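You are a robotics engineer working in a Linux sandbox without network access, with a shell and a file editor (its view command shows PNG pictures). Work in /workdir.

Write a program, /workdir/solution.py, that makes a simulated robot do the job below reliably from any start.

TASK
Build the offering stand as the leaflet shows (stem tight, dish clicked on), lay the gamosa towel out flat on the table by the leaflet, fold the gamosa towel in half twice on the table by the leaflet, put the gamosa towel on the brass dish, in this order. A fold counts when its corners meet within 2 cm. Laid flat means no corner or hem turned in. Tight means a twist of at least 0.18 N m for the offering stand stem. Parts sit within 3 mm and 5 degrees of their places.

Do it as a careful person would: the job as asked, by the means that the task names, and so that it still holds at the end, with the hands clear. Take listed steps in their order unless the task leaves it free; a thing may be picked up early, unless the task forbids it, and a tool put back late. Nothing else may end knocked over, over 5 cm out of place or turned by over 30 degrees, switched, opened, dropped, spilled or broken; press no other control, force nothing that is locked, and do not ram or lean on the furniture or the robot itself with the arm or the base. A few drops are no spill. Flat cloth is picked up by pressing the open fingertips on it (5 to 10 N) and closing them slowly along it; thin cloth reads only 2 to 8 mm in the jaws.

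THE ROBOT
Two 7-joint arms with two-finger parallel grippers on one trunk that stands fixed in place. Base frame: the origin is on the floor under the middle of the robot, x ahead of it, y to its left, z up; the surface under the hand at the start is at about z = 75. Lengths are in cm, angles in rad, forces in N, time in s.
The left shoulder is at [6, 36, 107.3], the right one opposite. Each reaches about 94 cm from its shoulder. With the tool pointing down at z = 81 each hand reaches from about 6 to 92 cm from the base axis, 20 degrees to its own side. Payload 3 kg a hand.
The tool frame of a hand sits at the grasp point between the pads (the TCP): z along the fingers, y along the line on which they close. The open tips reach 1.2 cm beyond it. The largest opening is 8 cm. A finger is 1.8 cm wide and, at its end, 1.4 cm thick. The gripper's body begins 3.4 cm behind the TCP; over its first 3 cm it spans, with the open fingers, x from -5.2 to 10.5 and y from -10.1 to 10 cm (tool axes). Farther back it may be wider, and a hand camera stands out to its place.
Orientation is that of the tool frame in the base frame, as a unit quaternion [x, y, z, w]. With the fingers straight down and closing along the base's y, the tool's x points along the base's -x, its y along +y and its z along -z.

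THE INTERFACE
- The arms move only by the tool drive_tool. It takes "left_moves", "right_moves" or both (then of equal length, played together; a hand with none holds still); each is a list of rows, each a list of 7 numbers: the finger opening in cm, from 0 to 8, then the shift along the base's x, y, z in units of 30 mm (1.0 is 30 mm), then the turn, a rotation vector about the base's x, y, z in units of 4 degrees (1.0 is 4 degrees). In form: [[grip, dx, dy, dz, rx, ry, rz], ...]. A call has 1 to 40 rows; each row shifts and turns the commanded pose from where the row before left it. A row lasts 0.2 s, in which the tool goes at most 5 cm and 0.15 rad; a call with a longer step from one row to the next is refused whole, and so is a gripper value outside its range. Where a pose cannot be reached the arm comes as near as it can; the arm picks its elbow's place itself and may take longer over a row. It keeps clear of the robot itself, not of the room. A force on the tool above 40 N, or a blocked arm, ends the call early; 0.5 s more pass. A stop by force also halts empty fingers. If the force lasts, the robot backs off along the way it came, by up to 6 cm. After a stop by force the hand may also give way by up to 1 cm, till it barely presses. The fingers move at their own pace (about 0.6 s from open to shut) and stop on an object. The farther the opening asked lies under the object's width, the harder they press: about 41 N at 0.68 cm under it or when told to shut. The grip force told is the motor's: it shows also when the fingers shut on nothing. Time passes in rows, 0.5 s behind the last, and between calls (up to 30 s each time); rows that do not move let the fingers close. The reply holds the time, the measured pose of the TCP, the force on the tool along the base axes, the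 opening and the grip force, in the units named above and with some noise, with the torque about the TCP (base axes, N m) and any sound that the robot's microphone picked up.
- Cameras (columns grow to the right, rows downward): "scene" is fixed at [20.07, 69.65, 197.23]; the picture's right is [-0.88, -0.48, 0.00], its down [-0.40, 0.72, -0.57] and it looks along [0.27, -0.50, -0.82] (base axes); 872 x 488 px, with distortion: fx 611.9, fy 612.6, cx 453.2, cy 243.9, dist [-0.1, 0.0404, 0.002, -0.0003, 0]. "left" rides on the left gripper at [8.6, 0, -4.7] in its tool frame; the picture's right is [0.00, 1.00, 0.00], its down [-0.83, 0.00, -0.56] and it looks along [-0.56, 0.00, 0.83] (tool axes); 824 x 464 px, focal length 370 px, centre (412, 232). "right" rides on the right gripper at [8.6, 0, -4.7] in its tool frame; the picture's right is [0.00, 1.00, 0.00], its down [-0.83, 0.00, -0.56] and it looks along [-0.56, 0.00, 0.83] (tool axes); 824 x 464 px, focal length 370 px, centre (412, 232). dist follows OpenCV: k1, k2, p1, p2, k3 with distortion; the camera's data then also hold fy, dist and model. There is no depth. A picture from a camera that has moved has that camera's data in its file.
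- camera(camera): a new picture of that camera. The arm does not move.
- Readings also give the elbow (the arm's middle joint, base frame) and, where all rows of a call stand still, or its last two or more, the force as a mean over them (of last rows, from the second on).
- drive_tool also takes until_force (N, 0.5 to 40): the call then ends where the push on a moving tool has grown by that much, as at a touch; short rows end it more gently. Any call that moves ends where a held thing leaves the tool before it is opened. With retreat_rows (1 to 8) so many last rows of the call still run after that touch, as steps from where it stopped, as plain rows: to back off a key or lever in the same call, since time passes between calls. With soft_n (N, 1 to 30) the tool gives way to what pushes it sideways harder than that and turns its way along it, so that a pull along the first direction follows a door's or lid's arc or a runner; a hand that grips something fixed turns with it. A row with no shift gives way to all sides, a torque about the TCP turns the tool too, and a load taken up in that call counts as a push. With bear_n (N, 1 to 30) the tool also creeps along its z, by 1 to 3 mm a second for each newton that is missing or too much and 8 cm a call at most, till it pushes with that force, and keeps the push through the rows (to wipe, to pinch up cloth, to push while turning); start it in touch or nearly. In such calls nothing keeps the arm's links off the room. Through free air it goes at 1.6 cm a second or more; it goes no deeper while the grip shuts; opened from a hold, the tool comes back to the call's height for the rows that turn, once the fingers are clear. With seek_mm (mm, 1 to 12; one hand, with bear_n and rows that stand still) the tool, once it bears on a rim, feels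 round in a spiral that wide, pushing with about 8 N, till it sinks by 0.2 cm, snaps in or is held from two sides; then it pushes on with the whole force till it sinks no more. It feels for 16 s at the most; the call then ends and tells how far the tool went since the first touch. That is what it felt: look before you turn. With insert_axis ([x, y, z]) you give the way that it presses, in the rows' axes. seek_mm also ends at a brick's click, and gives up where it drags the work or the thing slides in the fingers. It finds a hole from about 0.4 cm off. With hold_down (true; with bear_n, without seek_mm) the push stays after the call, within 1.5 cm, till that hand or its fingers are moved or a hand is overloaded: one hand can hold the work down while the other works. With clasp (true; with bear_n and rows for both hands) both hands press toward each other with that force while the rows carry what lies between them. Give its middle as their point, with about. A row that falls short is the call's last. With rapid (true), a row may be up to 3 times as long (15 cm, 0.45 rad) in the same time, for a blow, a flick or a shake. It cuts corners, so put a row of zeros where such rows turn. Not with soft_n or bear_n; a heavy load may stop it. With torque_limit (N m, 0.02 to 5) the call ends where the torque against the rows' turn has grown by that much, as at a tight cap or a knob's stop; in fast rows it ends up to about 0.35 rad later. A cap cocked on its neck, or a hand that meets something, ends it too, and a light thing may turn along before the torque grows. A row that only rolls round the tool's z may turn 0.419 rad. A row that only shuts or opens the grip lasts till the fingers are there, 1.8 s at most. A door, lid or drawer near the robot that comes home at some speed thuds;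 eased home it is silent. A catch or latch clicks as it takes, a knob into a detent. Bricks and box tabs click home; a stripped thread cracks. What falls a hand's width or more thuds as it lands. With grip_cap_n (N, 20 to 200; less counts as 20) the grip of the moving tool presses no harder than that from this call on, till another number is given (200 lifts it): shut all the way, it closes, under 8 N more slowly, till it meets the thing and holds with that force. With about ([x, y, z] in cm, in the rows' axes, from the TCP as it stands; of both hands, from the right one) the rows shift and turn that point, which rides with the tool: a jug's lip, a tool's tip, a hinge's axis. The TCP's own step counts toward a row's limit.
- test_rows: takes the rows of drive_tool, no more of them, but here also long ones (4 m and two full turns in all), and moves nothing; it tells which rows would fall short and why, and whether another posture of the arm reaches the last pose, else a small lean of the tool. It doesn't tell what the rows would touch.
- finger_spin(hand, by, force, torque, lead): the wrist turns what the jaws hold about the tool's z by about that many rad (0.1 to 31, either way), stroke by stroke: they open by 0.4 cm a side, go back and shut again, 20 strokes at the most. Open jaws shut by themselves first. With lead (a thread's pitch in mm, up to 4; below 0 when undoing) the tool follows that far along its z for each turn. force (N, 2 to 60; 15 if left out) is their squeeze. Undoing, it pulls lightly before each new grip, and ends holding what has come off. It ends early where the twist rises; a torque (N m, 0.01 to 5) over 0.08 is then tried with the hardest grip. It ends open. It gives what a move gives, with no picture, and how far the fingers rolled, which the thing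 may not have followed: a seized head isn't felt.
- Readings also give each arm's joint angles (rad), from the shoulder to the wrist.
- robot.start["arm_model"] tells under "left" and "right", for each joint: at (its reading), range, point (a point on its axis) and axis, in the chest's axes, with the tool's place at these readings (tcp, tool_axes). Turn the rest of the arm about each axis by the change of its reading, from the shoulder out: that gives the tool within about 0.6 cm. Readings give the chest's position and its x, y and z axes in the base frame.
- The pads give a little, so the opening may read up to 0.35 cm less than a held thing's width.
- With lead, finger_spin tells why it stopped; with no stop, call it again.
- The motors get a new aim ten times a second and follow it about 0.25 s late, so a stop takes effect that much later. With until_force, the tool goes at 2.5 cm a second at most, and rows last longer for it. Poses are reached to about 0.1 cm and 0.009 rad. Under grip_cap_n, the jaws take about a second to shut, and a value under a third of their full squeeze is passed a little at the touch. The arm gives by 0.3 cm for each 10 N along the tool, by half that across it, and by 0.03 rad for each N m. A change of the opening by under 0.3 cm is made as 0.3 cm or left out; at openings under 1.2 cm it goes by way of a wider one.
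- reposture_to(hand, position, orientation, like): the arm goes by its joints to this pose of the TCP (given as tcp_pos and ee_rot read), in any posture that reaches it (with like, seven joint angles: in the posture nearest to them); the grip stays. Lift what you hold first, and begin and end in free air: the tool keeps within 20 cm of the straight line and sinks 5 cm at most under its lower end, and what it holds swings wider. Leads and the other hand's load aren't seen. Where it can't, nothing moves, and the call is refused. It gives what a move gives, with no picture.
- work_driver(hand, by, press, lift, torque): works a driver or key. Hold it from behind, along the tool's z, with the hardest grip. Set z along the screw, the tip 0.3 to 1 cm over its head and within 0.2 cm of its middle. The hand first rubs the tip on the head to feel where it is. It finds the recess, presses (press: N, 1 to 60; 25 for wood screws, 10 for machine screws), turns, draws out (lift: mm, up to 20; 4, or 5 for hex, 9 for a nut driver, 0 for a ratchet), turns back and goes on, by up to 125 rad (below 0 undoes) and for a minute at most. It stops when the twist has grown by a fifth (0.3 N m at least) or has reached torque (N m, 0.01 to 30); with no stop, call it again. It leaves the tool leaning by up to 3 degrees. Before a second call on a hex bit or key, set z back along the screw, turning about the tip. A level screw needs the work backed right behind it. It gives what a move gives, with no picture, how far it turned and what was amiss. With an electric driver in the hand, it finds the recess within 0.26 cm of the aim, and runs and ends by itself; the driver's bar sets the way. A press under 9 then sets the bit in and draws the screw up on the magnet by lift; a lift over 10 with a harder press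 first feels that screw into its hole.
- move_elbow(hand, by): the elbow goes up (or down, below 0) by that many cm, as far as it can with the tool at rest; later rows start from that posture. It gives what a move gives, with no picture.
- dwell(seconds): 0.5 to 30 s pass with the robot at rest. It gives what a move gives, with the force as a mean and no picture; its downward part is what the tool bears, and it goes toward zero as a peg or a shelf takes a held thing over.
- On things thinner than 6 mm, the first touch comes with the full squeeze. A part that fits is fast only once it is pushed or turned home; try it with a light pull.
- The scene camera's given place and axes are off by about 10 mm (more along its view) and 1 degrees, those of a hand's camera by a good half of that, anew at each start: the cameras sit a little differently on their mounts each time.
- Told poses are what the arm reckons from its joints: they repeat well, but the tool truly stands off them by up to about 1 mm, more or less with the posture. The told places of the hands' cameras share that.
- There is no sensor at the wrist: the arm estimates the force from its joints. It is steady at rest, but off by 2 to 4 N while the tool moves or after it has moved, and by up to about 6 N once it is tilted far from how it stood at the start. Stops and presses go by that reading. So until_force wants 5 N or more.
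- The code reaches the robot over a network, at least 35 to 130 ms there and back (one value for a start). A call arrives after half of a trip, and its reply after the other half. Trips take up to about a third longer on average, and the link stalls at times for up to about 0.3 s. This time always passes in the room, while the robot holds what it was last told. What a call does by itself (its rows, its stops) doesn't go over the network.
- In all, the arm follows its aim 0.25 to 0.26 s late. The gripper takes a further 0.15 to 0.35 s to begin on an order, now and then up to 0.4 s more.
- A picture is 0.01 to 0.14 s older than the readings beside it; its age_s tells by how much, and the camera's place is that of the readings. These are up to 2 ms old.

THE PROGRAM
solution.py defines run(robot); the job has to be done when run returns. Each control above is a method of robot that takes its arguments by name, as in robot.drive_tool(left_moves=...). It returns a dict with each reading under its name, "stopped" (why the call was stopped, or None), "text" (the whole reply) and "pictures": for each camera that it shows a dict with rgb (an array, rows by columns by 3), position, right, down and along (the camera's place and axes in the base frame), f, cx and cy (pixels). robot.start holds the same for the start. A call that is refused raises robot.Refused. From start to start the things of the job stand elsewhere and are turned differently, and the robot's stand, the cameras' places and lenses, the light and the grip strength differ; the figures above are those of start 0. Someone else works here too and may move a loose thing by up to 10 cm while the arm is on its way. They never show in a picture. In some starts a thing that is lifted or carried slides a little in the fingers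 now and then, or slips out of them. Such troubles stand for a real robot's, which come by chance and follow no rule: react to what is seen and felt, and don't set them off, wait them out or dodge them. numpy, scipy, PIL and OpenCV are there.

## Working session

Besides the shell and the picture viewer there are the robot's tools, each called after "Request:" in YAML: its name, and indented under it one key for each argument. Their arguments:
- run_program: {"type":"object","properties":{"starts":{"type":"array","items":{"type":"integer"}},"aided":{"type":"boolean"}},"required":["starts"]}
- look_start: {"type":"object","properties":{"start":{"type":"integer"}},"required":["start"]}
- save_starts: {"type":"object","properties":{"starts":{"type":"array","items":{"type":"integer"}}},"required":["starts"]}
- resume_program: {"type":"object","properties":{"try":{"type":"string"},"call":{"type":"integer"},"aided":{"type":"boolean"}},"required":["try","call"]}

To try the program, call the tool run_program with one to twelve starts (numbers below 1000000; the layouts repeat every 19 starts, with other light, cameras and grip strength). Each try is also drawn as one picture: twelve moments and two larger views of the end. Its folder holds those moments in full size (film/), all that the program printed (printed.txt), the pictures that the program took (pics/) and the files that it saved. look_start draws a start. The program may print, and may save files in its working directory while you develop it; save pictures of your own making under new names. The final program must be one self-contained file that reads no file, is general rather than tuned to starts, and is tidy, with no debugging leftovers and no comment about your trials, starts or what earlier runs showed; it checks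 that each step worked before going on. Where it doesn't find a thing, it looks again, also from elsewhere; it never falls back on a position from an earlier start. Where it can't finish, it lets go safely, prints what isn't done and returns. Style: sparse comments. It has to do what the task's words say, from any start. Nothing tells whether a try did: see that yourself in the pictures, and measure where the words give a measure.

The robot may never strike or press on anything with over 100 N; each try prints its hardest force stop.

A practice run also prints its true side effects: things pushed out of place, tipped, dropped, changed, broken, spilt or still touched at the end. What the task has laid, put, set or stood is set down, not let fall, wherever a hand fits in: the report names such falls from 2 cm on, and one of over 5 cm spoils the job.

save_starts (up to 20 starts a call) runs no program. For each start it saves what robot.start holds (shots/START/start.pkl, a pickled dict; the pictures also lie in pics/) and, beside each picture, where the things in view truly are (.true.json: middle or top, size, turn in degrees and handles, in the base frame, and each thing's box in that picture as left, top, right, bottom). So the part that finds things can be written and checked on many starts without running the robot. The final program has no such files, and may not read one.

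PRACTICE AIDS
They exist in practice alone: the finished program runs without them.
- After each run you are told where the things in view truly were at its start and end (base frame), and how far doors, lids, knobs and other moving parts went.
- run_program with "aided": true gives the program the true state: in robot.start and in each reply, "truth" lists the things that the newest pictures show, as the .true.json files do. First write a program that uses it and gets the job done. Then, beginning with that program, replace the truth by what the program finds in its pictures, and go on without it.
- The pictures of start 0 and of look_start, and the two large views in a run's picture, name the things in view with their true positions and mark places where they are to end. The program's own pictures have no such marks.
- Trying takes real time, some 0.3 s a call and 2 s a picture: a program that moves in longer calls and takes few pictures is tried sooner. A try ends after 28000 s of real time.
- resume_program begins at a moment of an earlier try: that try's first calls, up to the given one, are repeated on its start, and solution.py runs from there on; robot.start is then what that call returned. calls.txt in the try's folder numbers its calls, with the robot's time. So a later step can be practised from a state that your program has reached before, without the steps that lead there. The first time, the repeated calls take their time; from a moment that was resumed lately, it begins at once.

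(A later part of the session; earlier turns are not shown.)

Request:
run_program:
  starts: [0,5,7,8,9,11,13]

```text
start 0: the program ran to its end; ended at 19 s after 26 calls; force stops 0; side effects: none; picture: runs/120_start0/film.png
truly, at the start (base frame, cm): offering stand foot middle [77.1, -29.2, 80.3], turned -91.0 degrees; petal ring middle [59.9, -17.0, 75.6], turned -21.0 degrees; silver collar middle [61.4, -27.8, 76.0], turned -9.0 degrees; offering stand stem middle [60.2, -37.5, 77.4], turned -160.0 degrees; brass dish middle [74.0, -4.0, 76.7], turned -90.0 degrees; gamosa towel middle [67.5, 26.8, 76.9], its own corners [[61.2, 30.7, 76.1], [61.1, 17.8, 78.3], [70.0, 12.1, 76.1], [73.4, 31.9, 75.1]], 28% lying open; table by the leaflet top [74.5, 0.0, 75.0], turned -90.0 degrees; brass dish top [74.0, -4.0, 76.5], turned -90.0 degrees
truly, at the end (base frame, cm): offering stand foot middle [77.1, -29.2, 80.3], turned -91.0 degrees; petal ring middle [59.9, -17.0, 75.6], turned -21.0 degrees; silver collar middle [61.4, -27.8, 76.0], turned -9.0 degrees; offering stand stem middle [60.2, -37.5, 77.4], turned -160.0 degrees; brass dish middle [74.0, -4.0, 76.7], turned -90.0 degrees; gamosa towel middle [67.5, 26.8, 76.9], its own corners [[61.2, 30.7, 76.1], [61.1, 17.8, 78.3], [70.0, 12.1, 76.1], [73.4, 31.9, 75.1]], 28% lying open; table by the leaflet top [74.5, 0.0, 75.0], turned -90.0 degrees; brass dish top [74.0, -4.0, 76.5], turned -90.0 degrees
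[52.  0.]
lay ok 17; smooth ok 8; 
across right hand would fall short: row 8 (row 8:  meet the other arm 0.9 cm and 0.0 rad; another posture of the arm reaches the last pose) [(8, 'pinch', array([26.8, 17. , 76.2]), array([ 6.2, 17. , 79. ]))]
along ok 39; offer ok 25; az15 ok 10; az30 ok 9; az60 ok 10; az75 ok 10;

start 5: the program ran to its end; ended at 19 s after 26 calls; force stops 0; side effects: none; picture: runs/120_start5/film.png
truly, at the start (base frame, cm): offering stand foot middle [61.0, -40.0, 80.3], turned -91.0 degrees; petal ring middle [43.4, -27.0, 75.6], turned 20.0 degrees; silver collar middle [43.2, -37.3, 76.0], turned -3.0 degrees; offering stand stem middle [45.6, -47.0, 77.5], turned -105.0 degrees; brass dish middle [59.0, -14.0, 76.7], turned -90.0 degrees; gamosa towel middle [52.5, 16.8, 76.9], its own corners [[46.3, 20.7, 76.1], [46.1, 7.8, 78.3], [55.0, 2.0, 76.1], [58.4, 21.8, 75.1]], 28% lying open; table by the leaflet top [59.5, -10.0, 75.0], turned -90.0 degrees; brass dish top [59.0, -14.0, 76.5], turned -90.0 degrees; offering stand leaflet middle [85.0, -10.0, 88.3], turned -90.0 degrees
truly, at the end (base frame, cm): offering stand foot middle [61.0, -40.0, 80.3], turned -91.0 degrees; petal ring middle [43.4, -27.0, 75.6], turned 20.0 degrees; silver collar middle [43.2, -37.3, 76.0], turned -3.0 degrees; offering stand stem middle [45.6, -47.0, 77.5], turned -105.0 degrees; brass dish middle [59.0, -14.0, 76.7], turned -90.0 degrees; gamosa towel middle [52.5, 16.8, 76.9], its own corners [[46.3, 20.7, 76.1], [46.1, 7.8, 78.3], [55.0, 2.0, 76.1], [58.4, 21.8, 75.1]], 28% lying open; table by the leaflet top [59.5, -10.0, 75.0], turned -90.0 degrees; brass dish top [59.0, -14.0, 76.5], turned -90.0 degrees
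[ 38. -10.]
lay ok 17; smooth ok 8; across ok 22; along ok 40; 
offer right hand would fall short: row 12 (row 12: joint 5 at its end  0.9 cm and 0.0 rad; another posture of the arm reaches the last pose) [(12, 'clamp', array([  5.5,  51.6, 114. ]), array([-3.5,  3.9, 74.7]))]
az15 ok 10; az30 ok 9; az60 ok 10; az75 ok 10;

start 7: the program ran to its end; ended at 19 s after 26 calls; force stops 0; side effects: none; picture: runs/120_start7/film.png
truly, at the start (base frame, cm): offering stand foot middle [54.1, -35.2, 80.3], turned -89.0 degrees; petal ring middle [42.4, -23.0, 75.6], turned 6.0 degrees; silver collar middle [40.3, -33.6, 76.0], turned 2.0 degrees; offering stand stem middle [36.5, -42.3, 77.4], turned -161.0 degrees; brass dish middle [54.0, -9.0, 76.7], turned -90.0 degrees; gamosa towel middle [47.5, 21.8, 76.9], its own corners [[41.3, 25.7, 76.1], [41.1, 12.8, 78.3], [50.0, 7.0, 76.1], [53.4, 26.8, 75.1]], 28% lying open; table by the leaflet top [54.5, -5.0, 75.0], turned -90.0 degrees; brass dish top [54.0, -9.0, 76.5], turned -90.0 degrees; offering stand leaflet middle [80.0, -5.0, 88.3], turned -90.0 degrees
truly, at the end (base frame, cm): offering stand foot middle [54.1, -35.2, 80.3], turned -89.0 degrees; petal ring middle [42.4, -23.0, 75.6], turned 6.0 degrees; silver collar middle [40.3, -33.6, 76.0], turned 2.0 degrees; offering stand stem middle [36.5, -42.3, 77.4], turned -161.0 degrees; brass dish middle [54.0, -9.0, 76.7], turned -90.0 degrees; gamosa towel middle [47.5, 21.8, 76.9], its own corners [[41.3, 25.7, 76.1], [41.1, 12.8, 78.3], [50.0, 7.0, 76.1], [53.4, 26.8, 75.1]], 28% lying open; table by the leaflet top [54.5, -5.0, 75.0], turned -90.0 degrees; brass dish top [54.0, -9.0, 76.5], turned -90.0 degrees
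[32. -5.]
lay ok 17; smooth ok 8; across ok 22; 
along right hand would fall short: row 13 (row 13:  meet the robot's body 0.7 cm and 0.0 rad; another posture of the arm reaches the last pose) [(13, 'clamp', array([  4.7,  34.1, 100. ]), array([-4.6,  8.1, 74.7]))]
offer ok 25; 
az15 right hand would fall short: row 4 (row 4:  meet the robot's body 2.0 cm and 0.0 rad; another posture of the arm reaches the last pose) [(4, 'clamp', array([ 10.6,  47.1, 114. ]), array([-4.6,  6.3, 74.7]))]
az30 ok 9; az60 ok 10; az75 ok 10;

start 8: the program ran to its end; ended at 20 s after 26 calls; force stops 0; side effects: none; picture: runs/120_start8/film.png
truly, at the start (base frame, cm): offering stand foot middle [53.9, -29.9, 80.3], turned -87.0 degrees; petal ring middle [39.5, -19.8, 75.6], turned 3.0 degrees; silver collar middle [40.3, -27.2, 76.0], turned -9.0 degrees; offering stand stem middle [39.0, -37.1, 77.4], turned -150.0 degrees; brass dish middle [54.0, -4.0, 76.7], turned -90.0 degrees; gamosa towel middle [47.5, 26.8, 76.9], its own corners [[41.3, 30.7, 76.1], [41.1, 17.8, 78.3], [50.0, 12.0, 76.1], [53.4, 31.8, 75.1]], 28% lying open; table by the leaflet top [54.5, 0.0, 75.0], turned -90.0 degrees; brass dish top [54.0, -4.0, 76.5], turned -90.0 degrees; offering stand leaflet middle [80.0, 0.0, 88.3], turned -90.0 degrees
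truly, at the end (base frame, cm): offering stand foot middle [53.9, -29.9, 80.3], turned -87.0 degrees; petal ring middle [39.5, -19.8, 75.6], turned 3.0 degrees; silver collar middle [40.3, -27.2, 76.0], turned -9.0 degrees; offering stand stem middle [39.0, -37.1, 77.4], turned -150.0 degrees; brass dish middle [54.0, -4.0, 76.7], turned -90.0 degrees; gamosa towel middle [47.5, 26.8, 76.9], its own corners [[41.3, 30.7, 76.1], [41.1, 17.8, 78.3], [50.0, 12.0, 76.1], [53.4, 31.8, 75.1]], 28% lying open; table by the leaflet top [54.5, 0.0, 75.0], turned -90.0 degrees; brass dish top [54.0, -4.0, 76.5], turned -90.0 degrees
[32.  0.]
lay ok 17; smooth ok 8; across ok 22; 
along right hand would fall short: row 13 (row 13:  meet the robot's body 0.7 cm and 0.0 rad; another posture of the arm reaches the last pose) [(13, 'clamp', array([  4.7,  34.1, 100. ]), array([-4.6,  8.1, 74.7]))]
offer ok 25; 
az15 right hand would fall short: row 4 (row 4:  meet the robot's body 2.0 cm and 0.0 rad; another posture of the arm reaches the last pose) [(4, 'clamp', array([ 10.5,  42.2, 114. ]), array([-4.6,  6.3, 74.7]))]
az30 ok 9; az60 ok 10; az75 ok 10;

start 9: the program ran to its end; ended at 19 s after 26 calls; force stops 0; side effects: none; picture: runs/120_start9/film.png
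truly, at the start (base frame, cm): offering stand foot middle [50.0, -35.5, 80.3], turned -90.0 degrees; petal ring middle [35.0, -22.3, 75.6], turned 8.0 degrees; silver collar middle [35.6, -31.8, 76.0], turned -3.0 degrees; offering stand stem middle [31.3, -43.0, 77.4], turned -171.0 degrees; brass dish middle [49.0, -9.0, 76.7], turned -90.0 degrees; gamosa towel middle [42.5, 21.8, 76.9], its own corners [[36.2, 25.7, 76.1], [36.1, 12.8, 78.3], [45.0, 7.1, 76.1], [48.4, 26.8, 75.1]], 28% lying open; table by the leaflet top [49.5, -5.0, 75.0], turned -90.0 degrees; brass dish top [49.0, -9.0, 76.5], turned -90.0 degrees; offering stand leaflet middle [75.0, -5.0, 88.3], turned -90.0 degrees
truly, at the end (base frame, cm): offering stand foot middle [50.0, -35.5, 80.3], turned -90.0 degrees; petal ring middle [35.0, -22.3, 75.6], turned 8.0 degrees; silver collar middle [35.6, -31.8, 76.0], turned -3.0 degrees; offering stand stem middle [31.3, -43.0, 77.4], turned -171.0 degrees; brass dish middle [49.0, -9.0, 76.7], turned -90.0 degrees; gamosa towel middle [42.5, 21.8, 76.9], its own corners [[36.2, 25.7, 76.1], [36.1, 12.8, 78.3], [45.0, 7.1, 76.1], [48.4, 26.8, 75.1]], 28% lying open; table by the leaflet top [49.5, -5.0, 75.0], turned -90.0 degrees; brass dish top [49.0, -9.0, 76.5], turned -90.0 degrees
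[28. -4.]
lay ok 17; smooth ok 8; across ok 22; 
along right hand would fall short: row 13, 14, 15, 16, 17, 18, 19, 20 (row 13:  meet the robot's body 4.0 cm and 0.0 rad; another posture of the arm reaches the last pose) [(13, 'clamp', array([  4.7,  34.1, 100. ]), array([-4.6,  8.1, 74.7]))]

offer right hand would fall short: row 12, 13, 16, 17, 18, 19, 20, 21, 22, 23 (row 12:  meet the robot's body 3.6 cm and 0.0 rad; another posture of the arm reaches the last pose) [(12, 'clamp', array([ 15.5,  46.7, 114. ]), array([-3.5,  3.9, 74.7]))]

az15 right hand would fall short: row 4, 5, 6 (row 4:  meet the robot's body 3.7 cm and 0.0 rad; another posture of the arm reaches the last pose) [(4, 'clamp', array([ 15.5,  46.7, 114. ]), array([-4.6,  6.3, 74.7]))]

az30 right hand would fall short: row 4, 5, 6 (row 4:  meet the robot's body 3.7 cm and 0.0 rad; another posture of the arm reaches the last pose) [(4, 'clamp', array([ 15.5,  46.7, 114. ]), array([-4.2,  5.2, 74.7]))]

az60 right hand would fall short: row 5, 9, 10 (row 5: joint 5 at its end  2.5 cm and 0.0 rad; another posture of the arm reaches the last pose) [(5, 'clamp', array([ 15.5,  46.7, 114. ]), array([-2.6,  3.6, 74.7]))]
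az75 ok 10;

start 11: the program ran to its end; ended at 19 s after 26 calls; force stops 0; side effects: none; picture: runs/120_start11/film.png
truly, at the start (base frame, cm): offering stand foot middle [48.1, -34.0, 80.3], turned -132.0 degrees; petal ring middle [44.9, -13.0, 75.6], turned -67.0 degrees; silver collar middle [35.5, -19.0, 76.0], turned -58.0 degrees; offering stand stem middle [29.0, -25.5, 77.4], turned 154.0 degrees; brass dish middle [63.6, -12.7, 76.7], turned -135.0 degrees; gamosa towel middle [80.8, 13.6, 76.9], its own corners [[79.2, 20.8, 76.1], [70.0, 11.8, 78.3], [72.1, 1.5, 76.1], [88.5, 13.0, 75.1]], 28% lying open; table by the leaflet top [66.8, -10.3, 75.0], turned -135.0 degrees; brass dish top [63.6, -12.7, 76.5], turned -135.0 degrees; offering stand leaflet middle [84.8, -28.3, 88.3], turned -135.0 degrees
truly, at the end (base frame, cm): offering stand foot middle [48.1, -34.0, 80.3], turned -132.0 degrees; petal ring middle [44.9, -13.0, 75.6], turned -67.0 degrees; silver collar middle [35.5, -19.0, 76.0], turned -58.0 degrees; offering stand stem middle [29.0, -25.5, 77.4], turned 154.0 degrees; brass dish middle [63.6, -12.7, 76.7], turned -135.0 degrees; gamosa towel middle [80.8, 13.6, 76.9], its own corners [[79.2, 20.8, 76.1], [70.0, 11.8, 78.3], [72.1, 1.5, 76.1], [88.5, 13.0, 75.1]], 28% lying open; table by the leaflet top [66.8, -10.3, 75.0], turned -135.0 degrees; brass dish top [63.6, -12.7, 76.5], turned -135.0 degrees
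[51.  5.]
lay ok 18; smooth ok 8; 
across left hand would fall short: row 6, 7, 8, 9, 10, 11, 12, 13, 14, 15, 16, 17, 18, 19, 20, 21, 22, 23, 24 (row 6:  meet the other arm 13.0 cm and 0.175 rad; another posture of the arm reaches the last pose) right hand would fall short: row 4, 5, 6, 19, 20 (row 4:  meet the other arm 8.9 cm and 0.244 rad; another posture of the arm  [(4, 'gaze', array([ 26.8,  31. , 108. ]), array([  9.3,   9. , 101.2])), (6, 'fold_across', array([26.8, 21. , 82. ]), array([ 6.2,  5. , 82. ]))]

along left hand would fall short: row 22 (row 22:  meet the other arm 6.9 cm and 0.262 rad; another posture of the arm reaches the last pose) right hand would fall short: row 21, 22, 33 (row 21:  meet the other arm 8.4 cm and 0.384 rad; another posture of the arm reaches the last pose) [(21, 'fold_along', array([ 7. , 18.5, 97.8]), array([ 2.7,  4.1, 98.2])), (22, 'fold_along', array([  1.5,  18. , 102.3]), array([  1.5,   3. , 102.7]))]
offer ok 25; az15 ok 9; az30 ok 9; az60 ok 9; az75 ok 9;

start 13: the program ran to its end; ended at 20 s after 26 calls; force stops 0; side effects: none; picture: runs/120_start13/film.png
truly, at the start (base frame, cm): offering stand foot middle [61.3, -19.3, 80.3], turned -89.0 degrees; petal ring middle [42.3, -7.1, 75.6], turned 2.0 degrees; silver collar middle [42.7, -18.5, 76.0], turned -10.0 degrees; offering stand stem middle [44.0, -27.7, 77.4], turned -175.0 degrees; brass dish middle [59.0, 6.0, 76.7], turned -90.0 degrees; gamosa towel middle [52.5, 36.8, 76.9], its own corners [[46.2, 40.7, 76.1], [46.1, 27.8, 78.3], [54.9, 22.1, 76.1], [58.3, 41.9, 75.1]], 28% lying open; table by the leaflet top [59.5, 10.0, 75.0], turned -90.0 degrees; brass dish top [59.0, 6.0, 76.5], turned -90.0 degrees
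truly, at the end (base frame, cm): offering stand foot middle [61.3, -19.3, 80.3], turned -89.0 degrees; petal ring middle [42.3, -7.1, 75.6], turned 2.0 degrees; silver collar middle [42.7, -18.5, 76.0], turned -10.0 degrees; offering stand stem middle [44.0, -27.7, 77.4], turned -175.0 degrees; brass dish middle [59.0, 6.0, 76.7], turned -90.0 degrees; gamosa towel middle [52.5, 36.8, 76.9], its own corners [[46.2, 40.7, 76.1], [46.1, 27.8, 78.3], [54.9, 22.1, 76.1], [58.3, 41.9, 75.1]], 28% lying open; table by the leaflet top [59.5, 10.0, 75.0], turned -90.0 degrees; brass dish top [59.0, 6.0, 76.5], turned -90.0 degrees
[38. 10.]
lay ok 17; smooth ok 8; across ok 22; along ok 39; offer ok 25; az15 ok 10; az30 ok 9; az60 ok 10; az75 ok 10;
```

```bash
cd /workdir/dev; wc -l src/*.py; cat build.sh; cat src/a_motion.py
```

```text
  301 src/a_motion.py
  160 src/b_view.py
   34 src/c_survey.py
  115 src/d_parts.py
  394 src/e_stand.py
  169 src/f_cloth.py
  495 src/g_towel.py
   16 src/h_run.py
 1684 total
#!/bin/bash
# build.sh [dev files...] : solution.py = src/[a-p]_*.py + dev files
cd /workdir/dev; cat src/[a-p]_*.py > ../solution.py; for f in "$@"; do echo >> ../solution.py; cat $f >> ../solution.py; done; python3 -m py_compile ../solution.py && wc -l ../solution.py
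"""Builds the offering stand, lays the gamosa flat, folds it twice and puts it on the dish.

After a first survey everything is reckoned in the table's frame: the origin lies under the middle
of its near edge, x points to the leaflet, y to the left. Lengths are in cm.
"""
import itertools
import math
from contextlib import suppress
from math import radians as rad

import cv2
import numpy as np
from scipy.ndimage import binary_fill_holes
from scipy.optimize import least_squares, minimize
from scipy.spatial.transform import Rotation

TABLE = 75.0
HALF_WIDTH = 42.0
LEAFLET = 37.8
TIP = 1.23
CAMERA_AT = np.array([8.6, 0.0, -4.7])
CAMERA_LEAN = rad(34.2)
PAD_CORNER = np.array([0.9, 4.92, 0.92])
FINGER_ROW = 320
UP = np.array([0.0, 0.0, 1.0])
DOWN = np.diag([-1.0, 1.0, -1.0])


class Trouble(Exception):
    """A step did not work out and may be tried again."""


class Bump(Trouble):
    """The arm met more force than it allows."""


class Stuck(Exception):
    """The job cannot go on."""


def norm(v):
    return float(np.linalg.norm(v))


def unit(v):
    return np.asarray(v, float) / max(norm(v), 1e-9)


def at(xy, z):
    xy = np.asarray(xy, float)[..., :2]
    return np.concatenate([xy, np.full_like(xy[..., :1], z)], -1)


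def heading(angle):
    return np.stack([np.cos(angle), np.sin(angle)], -1)


def around(count):
    return heading(np.arange(count) * math.tau / count)


def angle_of(v):
    return math.atan2(v[1], v[0])


def left_of(v):
    return np.array([-v[1], v[0]])


def wrap(angle, near=0.0):
    return near + (angle - near + math.pi) % math.tau - math.pi


def turned(vector):
    return Rotation.from_rotvec(vector).as_matrix()


def grid(low, high, step):
    return np.stack(np.meshgrid(*(np.arange(a, b + step / 2, step) for a, b in zip(low, high)), indexing='ij'), -1)


def ramp(value, low, high):
    return np.clip((value - low) / (high - low), 0, 1)


class Pose:
    """A TCP place, a yaw (from the camera toward the fingers) and a lean (the level vector, in rad, that the fingers point to)."""

    def __init__(self, pos, yaw, lean=(0.0, 0.0)):
        self.pos, self.yaw, self.lean = np.array(pos, float), float(yaw), np.array(lean, float)

    @classmethod
    def of(cls, pos, rot, near):
        lean = unit(rot[:2, 2]) * math.acos(np.clip(-rot[2, 2], -1, 1))
        rest = cls(pos, 0, lean).rot.T @ rot
        return cls(pos, wrap(-math.atan2(rest[1, 0], rest[0, 0]), near), lean)

    @property
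    def rot(self):
        return turned([self.lean[1], -self.lean[0], 0]) @ turned(UP * self.yaw) @ DOWN

    def to(self, pos):
        return Pose(pos, self.yaw, self.lean)

    def moved(self, shift):
        return self.to(self.pos + shift)

    def level(self, z):
        return self.to(at(self.pos, z))

    def toward(self, other, part):
        return Pose(*(a + (b - a) * part for a, b in
                      ((self.pos, other.pos), (self.yaw, other.yaw), (self.lean, other.lean))))


def viewpoint(eye, yaw, tilt):
    """The pose that puts the hand camera at eye, looking tilt away from straight down toward yaw."""
    pose = Pose(eye, yaw, heading(yaw) * (tilt - CAMERA_LEAN))
    return pose.moved(-pose.rot @ CAMERA_AT)


class Hand:
    def __init__(self, rig, name):
        self.rig, self.name = rig, name
        self.side = 1 if name == 'left' else -1
        self.grip, self.yaw = 8.0, 0.0
        self.mount, self.balance, self.bias = np.zeros(6), np.ones(3), np.zeros(3)

    def reading(self, key):
        return self.rig.state[f'{self.name}_{key}']

    @property
    def pos(self):
        return self.rig.local(self.reading('tcp_pos')) + self.bias

    @property
    def rot(self):
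        return self.rig.axes.T @ Rotation.from_quat(self.reading('ee_rot')).as_matrix()

    @property
    def pose(self):
        return Pose.of(self.pos, self.rot, self.yaw)

    @property
    def gap(self):
        return self.reading('finger_gap')

    @property
    def force(self):
        return self.rig.axes.T @ self.rig.state.get(f'{self.name}_mean force', self.reading('force'))

    @property
    def shoulder(self):
        return self.rig.local([6.0, 36.0 * self.side, 107.3])

    def bearing(self, pos):
        return angle_of(pos[:2] - self.shoulder[:2])

    def easy_yaw(self, pos):
        """The yaw at which the wrist is in the middle of its range."""
        return self.bearing(pos) - self.side * rad(45)

    def stretch(self, pose):
        """How far the wrist is from the shoulder; the arm spans about 72."""
        axis = pose.rot[:, 2]
        offset = pose.pos - 20.7 * axis - self.shoulder
        return math.hypot(offset @ axis, norm(np.cross(offset, axis)) - 8.8)

    def reaching(self, pose, limit=68.0, out=None, least=0.0):
        """The pose, leant along the line from the shoulder or in a given direction as far as the reach needs."""
        out = (heading(self.bearing(pose.pos)) if out is None else out) * (1 if self.stretch(pose) > least else -1)
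        for extra in np.radians(np.arange(0, 70, 2)):
            leant = Pose(pose.pos, pose.yaw, pose.lean + out * extra)
            if least < self.stretch(leant) < limit:
                break
        return leant

    def move(self, *way, **options):
        return self.rig.move({self: way}, **options)

    def can(self, *way):
        return self.rig.can({self: way})

    def way_to(self, pose, height):
        now = self.pose
        return now.level(max(now.pos[2], height)), pose.level(max(pose.pos[2], height)), pose

    def rise(self, z):
        """Goes up to z, giving up some of its lean and yaw where the arm needs that."""
        now = self.pose
        if now.pos[2] > z - 0.5:
            return
        for ease, shift in itertools.product((0, 0.25, 0.6, 1), (0, 6, -6)):
            goal = now.toward(Pose(now.pos, self.easy_yaw(now.pos)), ease).to(at(now.pos[:2] + shift * heading(self.bearing(now.pos)), z))
            if self.can(goal):
                return self.move(goal, step=3)
        self.rig.call('move_elbow', hand=self.name, by=10)
        self.move(now.level(z))

    def straighten(self, place, z=104):
        """Lifts the hand and brings the arm to its usual posture over a place."""
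        self.rise(z - 2)
        pose = Pose(at(place, z), self.easy_yaw(place))
        pose = self.reaching(pose.moved(at(heading(self.bearing(place)), 0) * max(40 - self.stretch(pose), 0)))
        self.rig.call('reposture_to', hand=self.name, position=(self.rig.origin + self.rig.axes @ pose.pos).tolist(),
                      orientation=Rotation.from_matrix(self.rig.axes @ pose.rot).as_quat().tolist(),
                      like=[0.1, 0.0, 0.1, 2.0, 0.0, 1.1, -0.8])
        self.yaw = pose.yaw

    def park(self):
        self.straighten(self.rig.local([42, 42 * self.side, 0]), 114)

    def settle(self, pose):
        for _ in range(3):
            self.move(pose, step=2)
            if norm(self.pos - pose.pos) < 0.06:
                break

    def touch(self, shift, force=5, step=0.3):
        """Moves until something is felt; tells whether it was."""
        with suppress(Bump):
            return bool(self.move(self.pose.moved(shift), step=step, until_force=force)['stopped'])
        return True

    def stay(self, rows=1, **options):
        return self.rig.drive({self: [[self.grip] + [0.0] * 6] * rows}, **options)

    def open(self, grip):
        self.grip = grip
        return self.stay()

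    def look(self):
        picture = self.rig.call('camera', camera=self.name)['pictures'][self.name]
        return View(picture, self)


class Rig:
    def __init__(self, robot):
        self.robot, self.state = robot, robot.start
        self.origin, self.axes = np.zeros(3), np.eye(3)
        self.left, self.right = self.hands = Hand(self, 'left'), Hand(self, 'right')

    def local(self, point):
        return (np.asarray(point, float) - self.origin) @ self.axes

    def adopt_frame(self, origin, yaw):
        self.origin, self.axes = at(origin, 0), turned(UP * yaw)
        for hand in self.hands:
            hand.yaw -= yaw

    def call(self, control, **arguments):
        try:
            reply = getattr(self.robot, control)(**arguments)
        except self.robot.Refused as refusal:
            raise Trouble(f'{control} was refused: {refusal}')
        if 'left_tcp_pos' in reply:
            self.state = reply
        return reply

    def row(self, grip, a, b):
        spin = Rotation.from_matrix(b.rot @ a.rot.T).as_rotvec(degrees=True)
        return [float(v) for v in (grip, *self.axes @ (b.pos - a.pos) / 3, *self.axes @ spin / 4)]

    def paths(self, ways, step, turn):
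        paths = {hand: [hand.pose] for hand in ways}
        for goals in zip(*ways.values()):
            legs = [(path, path[-1], goal) for path, goal in zip(paths.values(), goals)]
            count = max(math.ceil(max(norm(b.pos - a.pos) / step, (abs(b.yaw - a.yaw) + norm(b.lean - a.lean)) / turn) - 0.01)
                        for _, a, b in legs)
            for path, a, b in legs:
                path += [a.toward(b, (i + 1) / count) for i in range(count)]
        return {hand: path if len(path) > 1 else path * 2 for hand, path in paths.items()}

    def rows(self, paths):
        return {hand: [self.row(hand.grip, a, b) for a, b in zip(path, path[1:])] for hand, path in paths.items()}

    def can(self, ways):
        rows = self.rows(self.paths(ways, 25, 0.7))
        return 'fall short' not in self.call('test_rows', **{f'{hand.name}_moves': rows[hand] for hand in rows})['text']

    def drive(self, rows, **options):
        reply = self.call('drive_tool', **{f'{hand.name}_moves': rows[hand] for hand in rows}, **options)
        stop = reply['stopped'] or ''
        if 'left the tool' in stop:
            raise Trouble('it slipped out of the fingers')
        if 'passed its limit' in stop or 'blocked' in stop:
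            raise Bump('the arm met something')
        if 'out of reach' in reply['text']:
            raise Trouble('a pose was out of reach')
        return reply

    def move(self, ways, step=4.0, turn=0.14, **options):
        paths = self.paths(ways, step, turn)
        for first in range(0, len(next(iter(paths.values()))) - 1, 40):
            part = {hand: path[first:first + 41] for hand, path in paths.items()}
            for hand, path in part.items():
                hand.yaw = (min(pose.yaw for pose in path) + max(pose.yaw for pose in path)) / 2
            reply = self.drive(self.rows(part), **options)
            if reply['stopped']:
                break
        return reply
```

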